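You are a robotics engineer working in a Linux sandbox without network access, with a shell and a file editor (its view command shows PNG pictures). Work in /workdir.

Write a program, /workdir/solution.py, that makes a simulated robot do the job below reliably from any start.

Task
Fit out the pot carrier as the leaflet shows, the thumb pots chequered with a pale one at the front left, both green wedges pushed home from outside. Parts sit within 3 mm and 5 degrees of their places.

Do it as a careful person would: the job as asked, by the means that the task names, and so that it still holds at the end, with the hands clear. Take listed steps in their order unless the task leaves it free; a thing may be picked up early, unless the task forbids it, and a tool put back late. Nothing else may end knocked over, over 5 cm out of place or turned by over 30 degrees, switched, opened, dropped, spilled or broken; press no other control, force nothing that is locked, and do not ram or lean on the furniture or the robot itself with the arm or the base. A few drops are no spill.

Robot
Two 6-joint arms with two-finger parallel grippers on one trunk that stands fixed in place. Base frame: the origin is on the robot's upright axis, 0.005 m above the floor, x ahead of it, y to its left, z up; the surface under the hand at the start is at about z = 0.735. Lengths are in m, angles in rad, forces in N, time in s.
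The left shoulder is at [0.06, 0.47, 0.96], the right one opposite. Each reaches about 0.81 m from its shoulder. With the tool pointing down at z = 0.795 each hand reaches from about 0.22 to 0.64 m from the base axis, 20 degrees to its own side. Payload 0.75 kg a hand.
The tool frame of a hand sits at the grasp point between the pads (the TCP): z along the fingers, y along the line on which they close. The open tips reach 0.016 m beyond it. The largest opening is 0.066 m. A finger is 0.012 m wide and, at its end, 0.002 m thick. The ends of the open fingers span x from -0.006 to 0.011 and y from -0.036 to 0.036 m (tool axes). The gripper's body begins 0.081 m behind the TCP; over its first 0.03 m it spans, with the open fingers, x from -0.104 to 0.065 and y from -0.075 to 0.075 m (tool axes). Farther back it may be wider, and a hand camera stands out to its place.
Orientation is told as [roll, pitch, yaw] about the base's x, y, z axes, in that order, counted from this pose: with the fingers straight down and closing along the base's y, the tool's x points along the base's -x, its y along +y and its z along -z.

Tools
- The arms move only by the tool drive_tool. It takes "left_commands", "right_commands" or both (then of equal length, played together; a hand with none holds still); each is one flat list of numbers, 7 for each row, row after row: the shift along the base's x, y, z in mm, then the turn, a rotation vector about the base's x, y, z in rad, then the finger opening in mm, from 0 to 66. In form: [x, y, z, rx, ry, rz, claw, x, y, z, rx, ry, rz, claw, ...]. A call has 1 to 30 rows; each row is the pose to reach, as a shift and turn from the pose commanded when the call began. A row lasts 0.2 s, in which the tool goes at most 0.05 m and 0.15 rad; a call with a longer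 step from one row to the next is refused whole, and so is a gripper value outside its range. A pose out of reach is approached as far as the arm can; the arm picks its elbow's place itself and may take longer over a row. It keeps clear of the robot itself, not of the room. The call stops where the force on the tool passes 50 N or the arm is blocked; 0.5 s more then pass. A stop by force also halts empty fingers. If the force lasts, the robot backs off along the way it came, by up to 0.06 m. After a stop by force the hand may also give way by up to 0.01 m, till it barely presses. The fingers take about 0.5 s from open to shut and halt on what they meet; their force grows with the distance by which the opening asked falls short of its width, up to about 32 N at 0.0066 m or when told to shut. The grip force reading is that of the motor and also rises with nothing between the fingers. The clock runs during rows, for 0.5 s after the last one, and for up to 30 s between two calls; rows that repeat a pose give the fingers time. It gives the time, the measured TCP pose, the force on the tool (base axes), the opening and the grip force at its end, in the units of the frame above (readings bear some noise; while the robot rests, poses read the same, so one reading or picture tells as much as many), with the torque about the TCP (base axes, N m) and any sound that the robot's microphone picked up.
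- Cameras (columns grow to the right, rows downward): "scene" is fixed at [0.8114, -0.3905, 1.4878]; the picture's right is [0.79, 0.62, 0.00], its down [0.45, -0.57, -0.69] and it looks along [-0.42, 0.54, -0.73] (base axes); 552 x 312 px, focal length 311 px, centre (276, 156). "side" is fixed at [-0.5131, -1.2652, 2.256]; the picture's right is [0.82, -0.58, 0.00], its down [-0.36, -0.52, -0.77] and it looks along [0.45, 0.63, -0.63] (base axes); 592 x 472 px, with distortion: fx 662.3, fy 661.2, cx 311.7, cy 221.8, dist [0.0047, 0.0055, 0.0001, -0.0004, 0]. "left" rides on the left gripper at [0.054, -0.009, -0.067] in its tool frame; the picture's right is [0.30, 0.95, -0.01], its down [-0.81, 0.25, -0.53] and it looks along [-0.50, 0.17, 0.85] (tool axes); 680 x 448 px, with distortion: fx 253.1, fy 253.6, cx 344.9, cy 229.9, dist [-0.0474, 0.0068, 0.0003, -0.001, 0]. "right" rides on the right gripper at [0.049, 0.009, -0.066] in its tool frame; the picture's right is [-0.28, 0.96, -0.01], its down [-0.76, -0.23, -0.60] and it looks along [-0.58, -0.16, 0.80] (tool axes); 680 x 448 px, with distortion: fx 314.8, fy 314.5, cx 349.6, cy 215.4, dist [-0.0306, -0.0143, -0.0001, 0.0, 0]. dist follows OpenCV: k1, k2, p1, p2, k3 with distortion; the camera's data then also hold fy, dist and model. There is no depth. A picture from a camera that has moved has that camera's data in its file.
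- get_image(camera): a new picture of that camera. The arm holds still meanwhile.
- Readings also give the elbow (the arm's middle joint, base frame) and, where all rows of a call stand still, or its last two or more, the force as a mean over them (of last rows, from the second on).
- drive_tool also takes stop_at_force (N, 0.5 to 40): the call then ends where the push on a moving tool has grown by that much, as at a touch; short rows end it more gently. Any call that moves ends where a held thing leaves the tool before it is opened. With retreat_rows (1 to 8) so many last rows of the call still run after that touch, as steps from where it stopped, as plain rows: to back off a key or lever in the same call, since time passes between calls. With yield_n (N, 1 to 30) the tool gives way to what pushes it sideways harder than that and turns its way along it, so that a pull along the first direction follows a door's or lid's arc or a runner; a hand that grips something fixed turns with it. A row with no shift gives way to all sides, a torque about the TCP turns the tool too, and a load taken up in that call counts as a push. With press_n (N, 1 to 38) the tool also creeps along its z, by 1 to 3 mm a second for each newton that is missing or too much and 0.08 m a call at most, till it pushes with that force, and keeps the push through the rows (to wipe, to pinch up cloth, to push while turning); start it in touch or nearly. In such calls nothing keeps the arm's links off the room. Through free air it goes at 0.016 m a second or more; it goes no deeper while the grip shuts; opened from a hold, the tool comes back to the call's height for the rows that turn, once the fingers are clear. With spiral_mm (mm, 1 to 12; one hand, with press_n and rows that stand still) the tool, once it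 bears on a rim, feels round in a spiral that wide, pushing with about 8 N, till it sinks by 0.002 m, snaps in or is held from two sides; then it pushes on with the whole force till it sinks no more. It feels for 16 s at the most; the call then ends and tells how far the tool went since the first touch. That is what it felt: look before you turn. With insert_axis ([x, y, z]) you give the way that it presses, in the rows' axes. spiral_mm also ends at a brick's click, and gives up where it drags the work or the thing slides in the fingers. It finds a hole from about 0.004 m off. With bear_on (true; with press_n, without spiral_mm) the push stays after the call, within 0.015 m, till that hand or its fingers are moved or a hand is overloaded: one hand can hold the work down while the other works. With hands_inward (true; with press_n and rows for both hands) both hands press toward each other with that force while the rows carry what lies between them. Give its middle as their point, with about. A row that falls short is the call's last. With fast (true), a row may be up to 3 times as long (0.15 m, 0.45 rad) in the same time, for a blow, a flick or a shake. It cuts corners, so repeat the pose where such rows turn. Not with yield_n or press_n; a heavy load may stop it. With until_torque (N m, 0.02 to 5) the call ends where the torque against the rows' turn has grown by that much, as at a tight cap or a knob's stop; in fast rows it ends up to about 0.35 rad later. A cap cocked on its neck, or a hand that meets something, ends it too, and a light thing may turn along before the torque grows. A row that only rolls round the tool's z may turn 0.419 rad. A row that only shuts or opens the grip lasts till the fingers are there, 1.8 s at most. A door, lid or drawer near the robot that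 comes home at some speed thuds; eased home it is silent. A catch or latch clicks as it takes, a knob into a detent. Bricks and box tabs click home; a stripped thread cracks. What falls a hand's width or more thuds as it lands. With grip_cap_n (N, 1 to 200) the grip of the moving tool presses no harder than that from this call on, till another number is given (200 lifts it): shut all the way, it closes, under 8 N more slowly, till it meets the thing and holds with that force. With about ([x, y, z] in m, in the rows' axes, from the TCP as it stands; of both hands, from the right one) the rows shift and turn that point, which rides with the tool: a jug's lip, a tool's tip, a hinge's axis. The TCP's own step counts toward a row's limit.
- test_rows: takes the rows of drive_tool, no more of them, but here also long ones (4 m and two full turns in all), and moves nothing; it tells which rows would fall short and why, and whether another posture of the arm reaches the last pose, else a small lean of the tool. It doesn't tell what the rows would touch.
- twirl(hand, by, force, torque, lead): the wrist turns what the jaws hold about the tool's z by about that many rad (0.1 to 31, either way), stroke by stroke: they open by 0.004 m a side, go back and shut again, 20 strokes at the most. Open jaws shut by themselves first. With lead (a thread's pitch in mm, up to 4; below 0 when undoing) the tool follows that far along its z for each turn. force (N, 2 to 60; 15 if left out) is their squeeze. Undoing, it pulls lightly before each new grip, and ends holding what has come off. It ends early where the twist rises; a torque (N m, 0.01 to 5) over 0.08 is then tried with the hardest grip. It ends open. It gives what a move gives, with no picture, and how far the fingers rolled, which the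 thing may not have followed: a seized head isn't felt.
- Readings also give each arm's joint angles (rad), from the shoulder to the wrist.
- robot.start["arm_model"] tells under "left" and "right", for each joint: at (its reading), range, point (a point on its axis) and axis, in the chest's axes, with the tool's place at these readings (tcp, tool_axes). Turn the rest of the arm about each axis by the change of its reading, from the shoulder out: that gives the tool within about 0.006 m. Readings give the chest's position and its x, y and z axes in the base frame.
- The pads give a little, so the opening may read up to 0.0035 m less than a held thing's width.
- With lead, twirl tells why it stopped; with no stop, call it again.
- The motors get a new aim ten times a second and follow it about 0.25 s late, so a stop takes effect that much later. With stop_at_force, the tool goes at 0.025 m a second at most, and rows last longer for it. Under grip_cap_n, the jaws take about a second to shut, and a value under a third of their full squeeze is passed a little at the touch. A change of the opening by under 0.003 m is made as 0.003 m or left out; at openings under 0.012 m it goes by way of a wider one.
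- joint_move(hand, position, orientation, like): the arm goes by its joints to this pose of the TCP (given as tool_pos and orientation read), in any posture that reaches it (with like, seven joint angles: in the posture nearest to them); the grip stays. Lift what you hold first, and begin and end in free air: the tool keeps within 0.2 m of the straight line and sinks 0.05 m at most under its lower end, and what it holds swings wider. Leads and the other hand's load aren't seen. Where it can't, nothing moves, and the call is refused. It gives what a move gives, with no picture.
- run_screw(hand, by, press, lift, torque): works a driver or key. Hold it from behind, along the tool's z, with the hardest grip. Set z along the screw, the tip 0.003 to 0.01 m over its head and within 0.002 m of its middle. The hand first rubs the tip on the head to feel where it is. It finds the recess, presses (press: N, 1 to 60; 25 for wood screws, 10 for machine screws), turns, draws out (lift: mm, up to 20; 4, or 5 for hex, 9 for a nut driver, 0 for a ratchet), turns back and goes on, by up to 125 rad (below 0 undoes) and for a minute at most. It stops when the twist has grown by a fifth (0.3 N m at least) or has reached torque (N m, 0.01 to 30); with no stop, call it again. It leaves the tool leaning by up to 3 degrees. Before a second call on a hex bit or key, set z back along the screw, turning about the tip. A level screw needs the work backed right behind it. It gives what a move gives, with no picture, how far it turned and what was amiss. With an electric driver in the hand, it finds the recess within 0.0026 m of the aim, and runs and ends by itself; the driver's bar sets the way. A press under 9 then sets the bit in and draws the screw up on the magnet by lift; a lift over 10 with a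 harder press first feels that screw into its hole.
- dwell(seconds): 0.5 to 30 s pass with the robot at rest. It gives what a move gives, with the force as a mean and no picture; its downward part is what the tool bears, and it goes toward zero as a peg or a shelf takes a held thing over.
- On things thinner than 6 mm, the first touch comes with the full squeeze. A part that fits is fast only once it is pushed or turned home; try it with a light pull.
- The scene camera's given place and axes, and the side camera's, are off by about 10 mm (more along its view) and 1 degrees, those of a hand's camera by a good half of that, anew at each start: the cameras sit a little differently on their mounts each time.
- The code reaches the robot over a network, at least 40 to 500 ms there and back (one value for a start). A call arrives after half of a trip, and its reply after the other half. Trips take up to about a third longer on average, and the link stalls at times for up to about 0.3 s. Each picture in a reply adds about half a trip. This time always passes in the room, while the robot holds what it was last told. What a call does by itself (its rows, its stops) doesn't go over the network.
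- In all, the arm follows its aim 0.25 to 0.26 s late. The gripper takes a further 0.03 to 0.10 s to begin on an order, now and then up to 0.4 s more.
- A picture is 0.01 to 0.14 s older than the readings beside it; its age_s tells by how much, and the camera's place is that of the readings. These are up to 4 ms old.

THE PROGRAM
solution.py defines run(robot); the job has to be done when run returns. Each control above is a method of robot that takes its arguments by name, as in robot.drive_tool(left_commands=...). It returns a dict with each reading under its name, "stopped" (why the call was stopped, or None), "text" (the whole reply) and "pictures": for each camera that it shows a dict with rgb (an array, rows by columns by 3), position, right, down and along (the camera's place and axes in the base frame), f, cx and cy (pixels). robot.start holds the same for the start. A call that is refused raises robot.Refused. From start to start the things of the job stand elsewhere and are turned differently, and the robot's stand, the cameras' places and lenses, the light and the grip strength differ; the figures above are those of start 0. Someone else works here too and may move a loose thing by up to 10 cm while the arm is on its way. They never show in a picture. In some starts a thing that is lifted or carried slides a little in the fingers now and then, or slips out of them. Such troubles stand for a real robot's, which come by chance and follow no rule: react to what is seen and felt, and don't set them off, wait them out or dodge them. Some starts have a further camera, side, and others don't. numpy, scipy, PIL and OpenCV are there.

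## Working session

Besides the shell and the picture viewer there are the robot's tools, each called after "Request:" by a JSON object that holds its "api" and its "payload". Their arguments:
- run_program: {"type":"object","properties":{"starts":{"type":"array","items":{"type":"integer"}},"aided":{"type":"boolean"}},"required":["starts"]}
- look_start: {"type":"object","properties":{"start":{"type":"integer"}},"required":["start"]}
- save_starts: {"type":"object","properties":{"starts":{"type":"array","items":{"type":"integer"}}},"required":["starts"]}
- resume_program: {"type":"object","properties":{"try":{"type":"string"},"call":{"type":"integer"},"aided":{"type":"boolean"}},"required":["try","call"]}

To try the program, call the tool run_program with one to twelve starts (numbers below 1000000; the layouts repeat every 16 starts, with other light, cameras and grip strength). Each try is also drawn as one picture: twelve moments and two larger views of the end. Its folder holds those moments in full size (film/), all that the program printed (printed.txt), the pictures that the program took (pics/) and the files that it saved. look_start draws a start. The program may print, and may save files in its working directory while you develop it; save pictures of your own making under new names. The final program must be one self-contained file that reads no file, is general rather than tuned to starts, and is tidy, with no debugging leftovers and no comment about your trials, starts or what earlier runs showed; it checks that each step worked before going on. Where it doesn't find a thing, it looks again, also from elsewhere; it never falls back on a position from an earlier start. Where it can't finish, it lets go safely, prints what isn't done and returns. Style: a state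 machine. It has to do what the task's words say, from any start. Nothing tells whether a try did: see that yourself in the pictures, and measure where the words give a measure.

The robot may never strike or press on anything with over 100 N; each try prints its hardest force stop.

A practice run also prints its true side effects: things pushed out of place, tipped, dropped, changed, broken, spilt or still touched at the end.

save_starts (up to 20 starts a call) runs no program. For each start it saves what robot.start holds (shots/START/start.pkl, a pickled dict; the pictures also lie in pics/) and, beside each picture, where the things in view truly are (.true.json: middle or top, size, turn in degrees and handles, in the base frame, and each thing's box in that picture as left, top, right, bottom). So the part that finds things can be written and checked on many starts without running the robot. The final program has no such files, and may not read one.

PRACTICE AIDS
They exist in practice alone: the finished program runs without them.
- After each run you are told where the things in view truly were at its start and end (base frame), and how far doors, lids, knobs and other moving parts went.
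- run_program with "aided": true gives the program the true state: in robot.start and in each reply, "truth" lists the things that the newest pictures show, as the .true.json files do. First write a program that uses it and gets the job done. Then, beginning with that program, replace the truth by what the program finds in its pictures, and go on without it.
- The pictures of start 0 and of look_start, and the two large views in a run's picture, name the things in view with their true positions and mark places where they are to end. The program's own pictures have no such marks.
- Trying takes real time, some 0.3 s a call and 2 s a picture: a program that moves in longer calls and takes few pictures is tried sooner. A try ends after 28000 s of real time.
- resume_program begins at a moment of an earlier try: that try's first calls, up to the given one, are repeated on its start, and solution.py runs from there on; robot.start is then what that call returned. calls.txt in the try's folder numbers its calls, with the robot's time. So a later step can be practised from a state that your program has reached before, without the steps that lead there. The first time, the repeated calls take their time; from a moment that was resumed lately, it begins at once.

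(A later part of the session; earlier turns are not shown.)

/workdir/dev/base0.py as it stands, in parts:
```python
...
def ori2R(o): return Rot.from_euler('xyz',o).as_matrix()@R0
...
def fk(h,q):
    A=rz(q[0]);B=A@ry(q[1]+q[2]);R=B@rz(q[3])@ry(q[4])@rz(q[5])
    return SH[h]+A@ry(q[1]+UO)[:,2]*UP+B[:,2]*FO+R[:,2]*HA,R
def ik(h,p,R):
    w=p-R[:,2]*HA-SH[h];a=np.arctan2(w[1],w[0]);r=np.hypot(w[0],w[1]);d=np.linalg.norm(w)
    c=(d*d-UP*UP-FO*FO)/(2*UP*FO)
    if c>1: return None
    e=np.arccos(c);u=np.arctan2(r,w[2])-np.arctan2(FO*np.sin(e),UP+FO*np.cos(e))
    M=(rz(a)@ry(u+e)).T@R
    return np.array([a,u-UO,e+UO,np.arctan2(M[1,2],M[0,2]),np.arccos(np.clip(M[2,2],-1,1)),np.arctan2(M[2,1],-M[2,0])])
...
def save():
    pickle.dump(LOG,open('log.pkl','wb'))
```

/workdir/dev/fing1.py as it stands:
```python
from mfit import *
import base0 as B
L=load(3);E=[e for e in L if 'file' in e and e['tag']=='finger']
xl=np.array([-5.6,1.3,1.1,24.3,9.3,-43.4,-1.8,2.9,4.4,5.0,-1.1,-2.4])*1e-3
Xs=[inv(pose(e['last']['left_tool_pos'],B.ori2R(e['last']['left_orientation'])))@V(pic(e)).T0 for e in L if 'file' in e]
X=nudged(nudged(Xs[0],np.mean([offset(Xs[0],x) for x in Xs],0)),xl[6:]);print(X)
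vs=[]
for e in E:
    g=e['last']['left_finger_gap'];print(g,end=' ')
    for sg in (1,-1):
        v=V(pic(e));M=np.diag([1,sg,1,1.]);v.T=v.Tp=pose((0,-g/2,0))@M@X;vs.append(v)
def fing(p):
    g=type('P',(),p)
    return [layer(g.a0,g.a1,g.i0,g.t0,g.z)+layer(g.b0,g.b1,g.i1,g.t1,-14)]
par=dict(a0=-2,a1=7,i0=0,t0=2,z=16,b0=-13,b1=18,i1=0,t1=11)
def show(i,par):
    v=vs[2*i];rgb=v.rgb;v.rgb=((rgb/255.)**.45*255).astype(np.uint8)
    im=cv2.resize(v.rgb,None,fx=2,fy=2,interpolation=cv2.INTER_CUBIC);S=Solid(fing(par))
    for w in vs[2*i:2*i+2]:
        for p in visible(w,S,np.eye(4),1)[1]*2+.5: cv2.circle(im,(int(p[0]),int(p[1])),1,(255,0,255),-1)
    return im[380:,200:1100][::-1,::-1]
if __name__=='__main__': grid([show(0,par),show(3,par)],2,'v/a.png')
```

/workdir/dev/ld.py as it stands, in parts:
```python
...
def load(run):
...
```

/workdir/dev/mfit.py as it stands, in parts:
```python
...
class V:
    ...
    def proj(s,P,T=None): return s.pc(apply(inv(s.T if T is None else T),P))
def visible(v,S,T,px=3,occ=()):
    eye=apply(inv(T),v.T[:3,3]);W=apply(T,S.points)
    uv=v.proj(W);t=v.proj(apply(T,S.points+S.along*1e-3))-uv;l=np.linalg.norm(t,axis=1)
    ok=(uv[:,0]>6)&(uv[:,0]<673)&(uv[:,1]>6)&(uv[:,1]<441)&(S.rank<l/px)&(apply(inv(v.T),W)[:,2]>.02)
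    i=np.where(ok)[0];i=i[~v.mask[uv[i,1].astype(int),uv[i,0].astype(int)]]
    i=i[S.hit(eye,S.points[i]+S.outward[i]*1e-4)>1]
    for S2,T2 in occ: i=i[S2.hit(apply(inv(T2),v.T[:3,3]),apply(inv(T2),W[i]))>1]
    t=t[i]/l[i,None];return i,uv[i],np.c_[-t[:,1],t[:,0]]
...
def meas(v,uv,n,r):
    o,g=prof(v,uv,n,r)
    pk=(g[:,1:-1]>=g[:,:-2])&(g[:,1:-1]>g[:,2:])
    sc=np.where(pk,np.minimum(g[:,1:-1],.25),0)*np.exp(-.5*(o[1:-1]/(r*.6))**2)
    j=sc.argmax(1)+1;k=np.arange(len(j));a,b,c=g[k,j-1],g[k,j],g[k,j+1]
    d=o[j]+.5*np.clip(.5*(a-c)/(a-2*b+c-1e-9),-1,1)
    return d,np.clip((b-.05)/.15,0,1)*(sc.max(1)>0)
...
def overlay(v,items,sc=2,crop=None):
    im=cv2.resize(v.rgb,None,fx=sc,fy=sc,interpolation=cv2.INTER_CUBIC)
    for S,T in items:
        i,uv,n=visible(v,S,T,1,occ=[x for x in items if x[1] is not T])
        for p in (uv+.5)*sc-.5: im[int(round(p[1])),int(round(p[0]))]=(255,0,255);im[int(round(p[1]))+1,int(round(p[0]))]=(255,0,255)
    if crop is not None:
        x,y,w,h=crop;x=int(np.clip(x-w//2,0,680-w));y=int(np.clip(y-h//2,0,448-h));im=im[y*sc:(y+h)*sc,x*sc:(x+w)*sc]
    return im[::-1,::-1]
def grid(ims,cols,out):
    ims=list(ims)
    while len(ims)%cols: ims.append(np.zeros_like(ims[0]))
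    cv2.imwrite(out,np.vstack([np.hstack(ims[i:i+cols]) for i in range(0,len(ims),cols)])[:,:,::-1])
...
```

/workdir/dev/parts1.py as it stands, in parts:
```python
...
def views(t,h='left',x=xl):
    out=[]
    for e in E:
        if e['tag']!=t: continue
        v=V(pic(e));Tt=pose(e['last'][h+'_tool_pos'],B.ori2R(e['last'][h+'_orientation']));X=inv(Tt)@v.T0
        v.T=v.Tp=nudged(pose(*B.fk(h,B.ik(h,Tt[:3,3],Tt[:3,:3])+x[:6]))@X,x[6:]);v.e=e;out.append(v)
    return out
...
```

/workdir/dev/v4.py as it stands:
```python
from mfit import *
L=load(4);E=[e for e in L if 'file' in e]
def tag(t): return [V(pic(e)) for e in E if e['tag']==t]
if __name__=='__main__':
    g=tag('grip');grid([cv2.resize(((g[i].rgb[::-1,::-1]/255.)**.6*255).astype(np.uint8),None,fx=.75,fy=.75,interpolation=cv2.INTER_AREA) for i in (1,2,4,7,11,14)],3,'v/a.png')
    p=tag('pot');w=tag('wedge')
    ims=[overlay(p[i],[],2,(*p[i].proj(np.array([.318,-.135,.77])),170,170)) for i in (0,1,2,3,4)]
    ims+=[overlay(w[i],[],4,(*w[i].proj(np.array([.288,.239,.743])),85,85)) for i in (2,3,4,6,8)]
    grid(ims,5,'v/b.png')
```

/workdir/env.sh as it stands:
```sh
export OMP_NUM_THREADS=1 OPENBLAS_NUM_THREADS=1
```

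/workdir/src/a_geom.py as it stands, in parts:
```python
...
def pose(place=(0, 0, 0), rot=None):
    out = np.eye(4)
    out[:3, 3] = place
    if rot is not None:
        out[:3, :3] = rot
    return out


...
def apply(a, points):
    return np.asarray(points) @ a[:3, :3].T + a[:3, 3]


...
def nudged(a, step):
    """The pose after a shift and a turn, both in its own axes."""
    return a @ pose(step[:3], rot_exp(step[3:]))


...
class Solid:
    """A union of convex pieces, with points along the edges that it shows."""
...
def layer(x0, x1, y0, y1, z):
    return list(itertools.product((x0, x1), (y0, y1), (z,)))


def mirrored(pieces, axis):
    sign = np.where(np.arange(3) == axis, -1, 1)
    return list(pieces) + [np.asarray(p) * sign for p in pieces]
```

View /workdir/v/a.png

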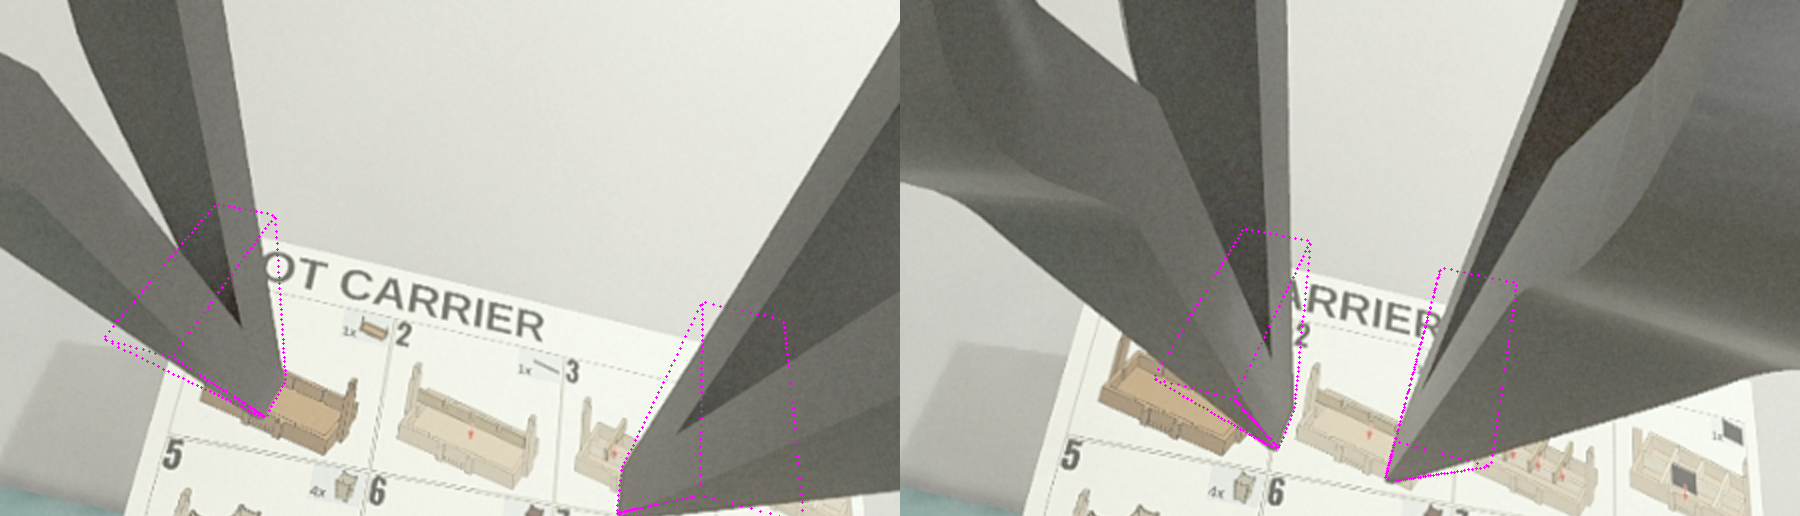

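```bash
cd /workdir; . env.sh; cat > dev/fing2.py <<'E'
from fing1 import *
def fing(p):
    g=type('P',(),p)
    return [layer(g.a0,g.a1,g.i0,g.t0,g.z)+layer(g.b0,g.b1,g.i1,g.t1,-26)]
par=dict(a0=-2,a1=7,i0=0,t0=1.2,z=16,b0=-17,b1=22,i1=2,t1=13);keys=list(par)
gaps=[e['last']['left_finger_gap'] for e in E]
x=np.r_[list(par.values()),np.zeros(6)]
def setup(x):
    for k,g in enumerate(gaps):
        for j,sg in enumerate((1,-1)): vs[2*k+j].T=pose((0,-g/2,0))@np.diag([1,sg,1,1.])@nudged(X,x[9:]*1e-3)
    return np.array(fing(dict(zip(keys,x)))[0])*MM
for r in (10,8,6,4,3,2,2):
    S=Solid([setup(x)/MM]);obs=[]
    for v in vs[:8]:
        i,uv,n=visible(v,S,np.eye(4),2);k=(S.points[i,2]>-.0255);i,uv,n=i[k],uv[k],n[k];d,w=meas(v,uv,n,r);obs.append((v,i,uv+n*d[:,None],n,w))
    def f(x):
        C=setup(x);return np.concatenate([((v.proj(C[S.ends[i,0]]*(1-S.shares[i])+C[S.ends[i,1]]*S.shares[i])-t)*n).sum(1)*w for v,i,t,n,w in obs]+[x[9:]/[.3,.3,.3,3,3,3]])
    res=least_squares(f,x,loss='cauchy',f_scale=r*.2);x=res.x
print(dict(zip(keys,x.round(2).tolist())),x[9:].round(2),np.median(abs(res.fun)))
X=nudged(X,x[9:]*1e-3);np.save('dev/Xl.npy',X)
# carve finger
G=np.stack(np.meshgrid(np.arange(-40,45.),np.arange(0,45.),np.arange(-70,18.,2),indexing='ij'),-1);P=G.reshape(-1,3)*MM;ok=np.ones(len(P),bool)
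for v in vs:
    uv=v.proj(P).round().astype(int);ins=(uv[:,0]>=0)&(uv[:,0]<680)&(uv[:,1]>=0)&(uv[:,1]<448)&(apply(np.linalg.inv(v.T),P)[:,2]>.003)
    ok[ins]&=v.rgb.max(2)[uv[ins,1],uv[ins,0]]<95
np.save('/tmp/fok.npy',ok)
E
python3 dev/fing2.py
cat > dev/grip1.py <<'E'
from parts1 import *
xr=np.load('dev/xr.npy');vs=views('grip','right',xr)
def tool(e):
    Tt=pose(e['last']['left_tool_pos'],B.ori2R(e['last']['left_orientation']));return pose(*B.fk('left',B.ik('left',Tt[:3,3],Tt[:3,:3])+xl[:6]))
def model(g):
    f=[layer(-2,7,0,1.3,16)+layer(-17.5,22.5,1.5,12.5,-26),layer(-17.5,22.5,1.5,12.5,-26)+layer(-29,34,3,21,-52)+layer(-29,34,3,23,-62),box(-22,27,-3,23,-90,-62)]
    f=[np.array(p)+[0,g/2,0] for p in f]
    return Solid(mirrored(f,1)+[box(-30,35,-75,75,-100,-88),box(-22,27,-25,25,-160,-100),box(-104,-55,-23,23,-140,-98),box(44,66,-19,1,-84,-62)])
ims=[]
for i in (1,7,4,14):
    v=vs[i];v.rgb=((v.rgb/255.)**.5*255).astype(np.uint8);T=tool(v.e);ims.append(overlay(v,[(model(v.e['last']['left_finger_gap']*1000),T)],2,(*v.proj(apply(T,[0,0,-.07])),240,300)))
grid(ims,4,'v/a.png')
E
python3 dev/grip1.py
```

```text
[[ 0.30265037 -0.81435645 -0.49520331  0.04931006]
 [ 0.95306701  0.25415354  0.16452737 -0.01004991]
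 [-0.00812625 -0.52175621  0.85305593 -0.06418934]
 [ 0.          0.          0.          1.        ]]
0.0659 0.0499 0.0339 0.02 0.008 0.0 {'a0': -1.99, 'a1': 8.36, 'i0': 0.04, 't0': 0.02, 'z': 16.4, 'b0': -16.19, 'b1': 22.8, 'i1': 3.94, 't1': 3.99} [-0.76 -0.   -0.    0.31  6.02 -8.66] 0.16569146898967588
```

View /workdir/v/a.png

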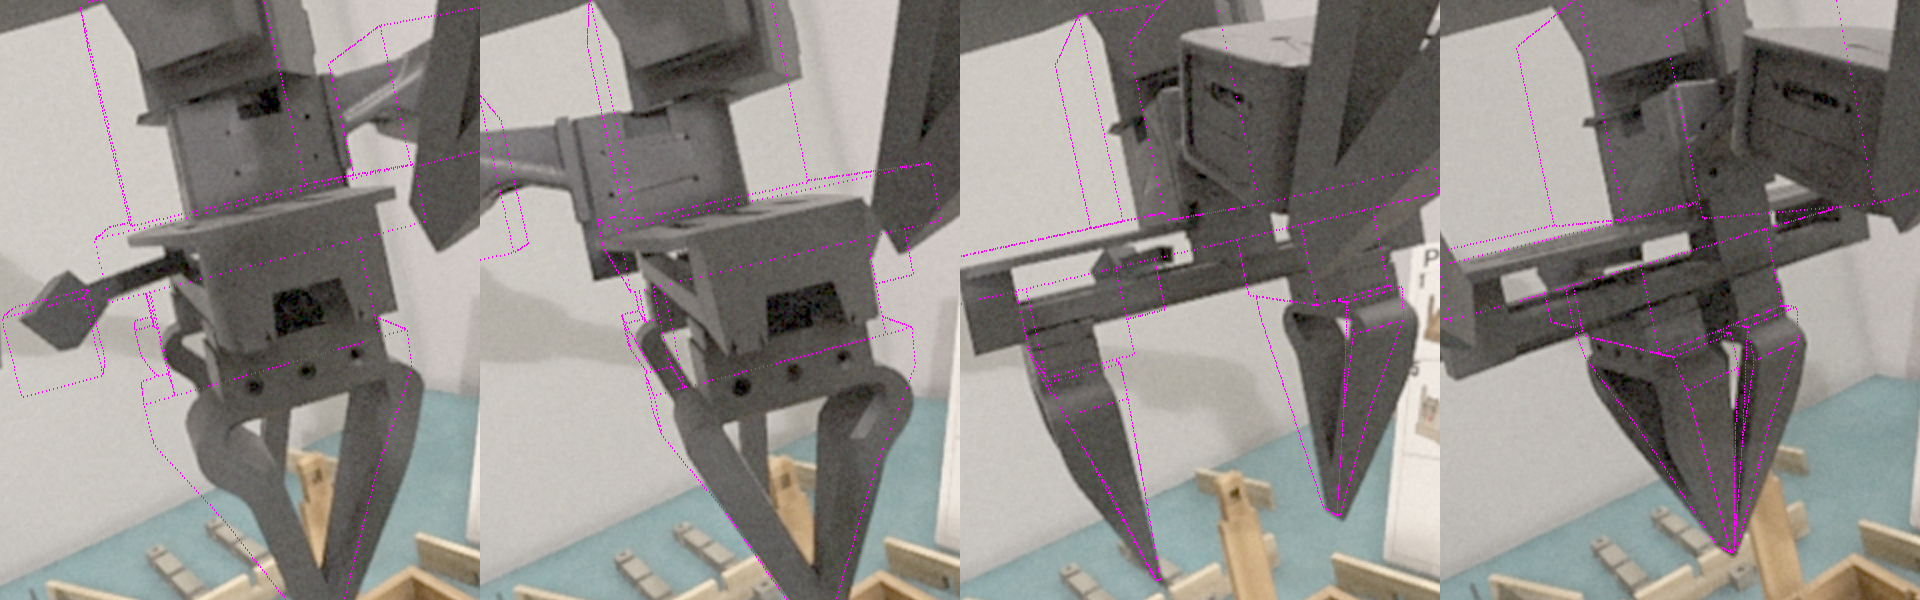

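```bash
cd /workdir; . env.sh; python3 - <<'E'
s=open('dev/fing2.py').read()
s=s.replace("par=dict(a0=-2,a1=7,i0=0,t0=1.2,z=16,b0=-17,b1=22,i1=2,t1=13)","par=dict(a0=-2,a1=8.3,i0=0,t0=1.5,z=16.3,b0=-16.2,b1=22.8,i1=3.9,t1=14)")
s=s.replace("for r in (10,8,6,4,3,2,2)","for r in (8,6,5,4,4,3,3,2,2)").replace("+[x[9:]/[.3,.3,.3,3,3,3]]","+[x[9:]/[.1,.3,.3,1,1,3],[(x[3]-1.6)*5,(x[0]+x[1]-x[5]-x[6])*10]]").replace("loss='cauchy'","loss='soft_l1'")
s=s[:s.index('# carve')]
open('dev/fing2.py','w').write(s)
E
python3 dev/fing2.py | tail -1
cat > dev/grip2.py <<'E'
from parts1 import *
xr=np.load('dev/xr.npy');vs=views('grip','right',xr)
def tool(e):
    Tt=pose(e['last']['left_tool_pos'],B.ori2R(e['last']['left_orientation']));return pose(*B.fk('left',B.ik('left',Tt[:3,3],Tt[:3,:3])+xl[:6]))
vs=[v for i,v in enumerate(vs) if i<10 or i==14]
def fing(g): return Solid(mirrored([np.array(layer(-2,8.3,0,1.6,16.3)+layer(-16.3,22.7,3.9,14,-26))+[0,g/2,0]],1))
for v in vs: v.tl=tool(v.e);v.S=fing(v.e['last']['left_finger_gap']*1000)
x=np.zeros(6);x[0]=.009
for r in (14,10,8,6,4,3):
    obs=[]
    for v in vs:
        v.T=nudged(v.Tp,x);i,uv,n=visible(v,v.S,v.tl,2);d,w=meas(v,uv,n,r);obs.append((v,apply(v.tl,v.S.points[i]),uv+n*d[:,None],n,w*(w>.9)))
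    res=least_squares(lambda x:np.concatenate([((v.proj(P,nudged(v.Tp,x))-t)*n).sum(1)*w for v,P,t,n,w in obs]+[x[3:]/.005]),x,loss='cauchy',f_scale=r*.2,x_scale=.01);x=res.x
print(x.round(4))
xs,ys,zs=np.arange(-120,90.,2),np.arange(-90,90.,2),np.arange(-160,20.,2)
G=np.stack(np.meshgrid(xs,ys,zs,indexing='ij'),-1);P=G.reshape(-1,3)*MM;ok=np.ones(len(P),bool)
for v in vs[:10]:
    uv=v.proj(apply(v.tl,P)).round().astype(int);ins=(uv[:,0]>=0)&(uv[:,0]<680)&(uv[:,1]>=0)&(uv[:,1]<448)
    m=cv2.dilate((v.F.max(2)<90).astype(np.uint8),np.ones((3,3)))>0
    ok[ins]&=m[uv[ins,1],uv[ins,0]]
ok=ok.reshape(G.shape[:3])
for k in range(len(zs)-1,-1,-4):
    a=ok[:,:,k];o=a[:,ys>28]
    if a.any(): print(zs[k],'x',xs[a.any(1)][[0,-1]],'y',ys[a.any(0)][[0,-1]],'x at y>28',xs[o.any(1)][[0,-1]] if o.any() else'','y at x<-60',ys[a[xs<-60].any(0)][[0,-1]] if a[xs<-60].any() else '','y at x>48',ys[a[xs>48].any(0)][[0,-1]] if a[xs>48].any() else '')
E
python3 dev/grip2.py
```

```text
0.0659 0.0499 0.0339 0.02 0.008 0.0 {'a0': -1.54, 'a1': 8.37, 'i0': -0.23, 't0': -0.42, 'z': 16.6, 'b0': -16.07, 'b1': 22.91, 'i1': 3.99, 't1': 11.08} [ -0.43  -0.16  -0.07   0.01   0.97 -11.96] 0.24644357234072645
[ 0.0301 -0.002   0.0043  0.0258 -0.0812 -0.0985]
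18.0 x [-2. 12.] y [32. 36.] x at y>28 [-2. 12.] y at x<-60  y at x>48 
10.0 x [-2. 12.] y [-48.  38.] x at y>28 [-2.  8.] y at x<-60  y at x>48 
2.0 x [-6. 14.] y [-50.  40.] x at y>28 [-6. 12.] y at x<-60  y at x>48 
-6.0 x [-10.  20.] y [-54.  42.] x at y>28 [-10.  14.] y at x<-60  y at x>48 
-14.0 x [-12.  24.] y [-58.  46.] x at y>28 [-12.  16.] y at x<-60  y at x>48 
-22.0 x [-14.  28.] y [-60.  48.] x at y>28 [-14.  18.] y at x<-60  y at x>48 
-30.0 x [-18.  28.] y [-64.  50.] x at y>28 [-18.  22.] y at x<-60  y at x>48 
-38.0 x [-18.  34.] y [-66.  50.] x at y>28 [-18.  28.] y at x<-60  y at x>48 
-46.0 x [-20.  34.] y [-68.  50.] x at y>28 [-20.  28.] y at x<-60  y at x>48 
-54.0 x [-24.  34.] y [-70.  50.] x at y>28 [-24.  20.] y at x<-60  y at x>48 
-62.0 x [-16.  40.] y [-76.  50.] x at y>28 [-16.  18.] y at x<-60  y at x>48 
-70.0 x [-16.  70.] y [-82.  52.] x at y>28 [-16.  24.] y at x<-60  y at x>48 [-30. -12.]
-78.0 x [-50.  80.] y [-84.  66.] x at y>28 [-8. 22.] y at x<-60  y at x>48 [-70. -20.]
-86.0 x [-52.  80.] y [-86.  64.] x at y>28 [-46.  40.] y at x<-60  y at x>48 [-82. -10.]
-94.0 x [-52.  30.] y [-32.  68.] x at y>28 [-46.  16.] y at x<-60  y at x>48 
-102.0 x [-94.   8.] y [-42.  56.] x at y>28 [-50. -20.] y at x<-60 [-42.  12.] y at x>48 
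-110.0 x [-104.    8.] y [-46.  76.] x at y>28 [-80. -48.] y at x<-60 [-46.  46.] y at x>48 
-118.0 x [-118.    8.] y [-46.  88.] x at y>28 [-94. -24.] y at x<-60 [-46.  66.] y at x>48 
-126.0 x [-120.    8.] y [-72.  88.] x at y>28 [-120.   -2.] y at x<-60 [-72.  30.] y at x>48 
-134.0 x [-120.   26.] y [-88.  88.] x at y>28 [-120.   -4.] y at x<-60 [-88.  88.] y at x>48 
-142.0 x [-120.   28.] y [-42.  88.] x at y>28 [-120.   -8.] y at x<-60 [-42.  88.] y at x>48 
-150.0 x [-120.   22.] y [-32.  88.] x at y>28 [-108.  -30.] y at x<-60 [-32.  88.] y at x>48 
-158.0 x [-120.   30.] y [-90.  16.] x at y>28  y at x<-60 [-90.  -4.] y at x>48 
```

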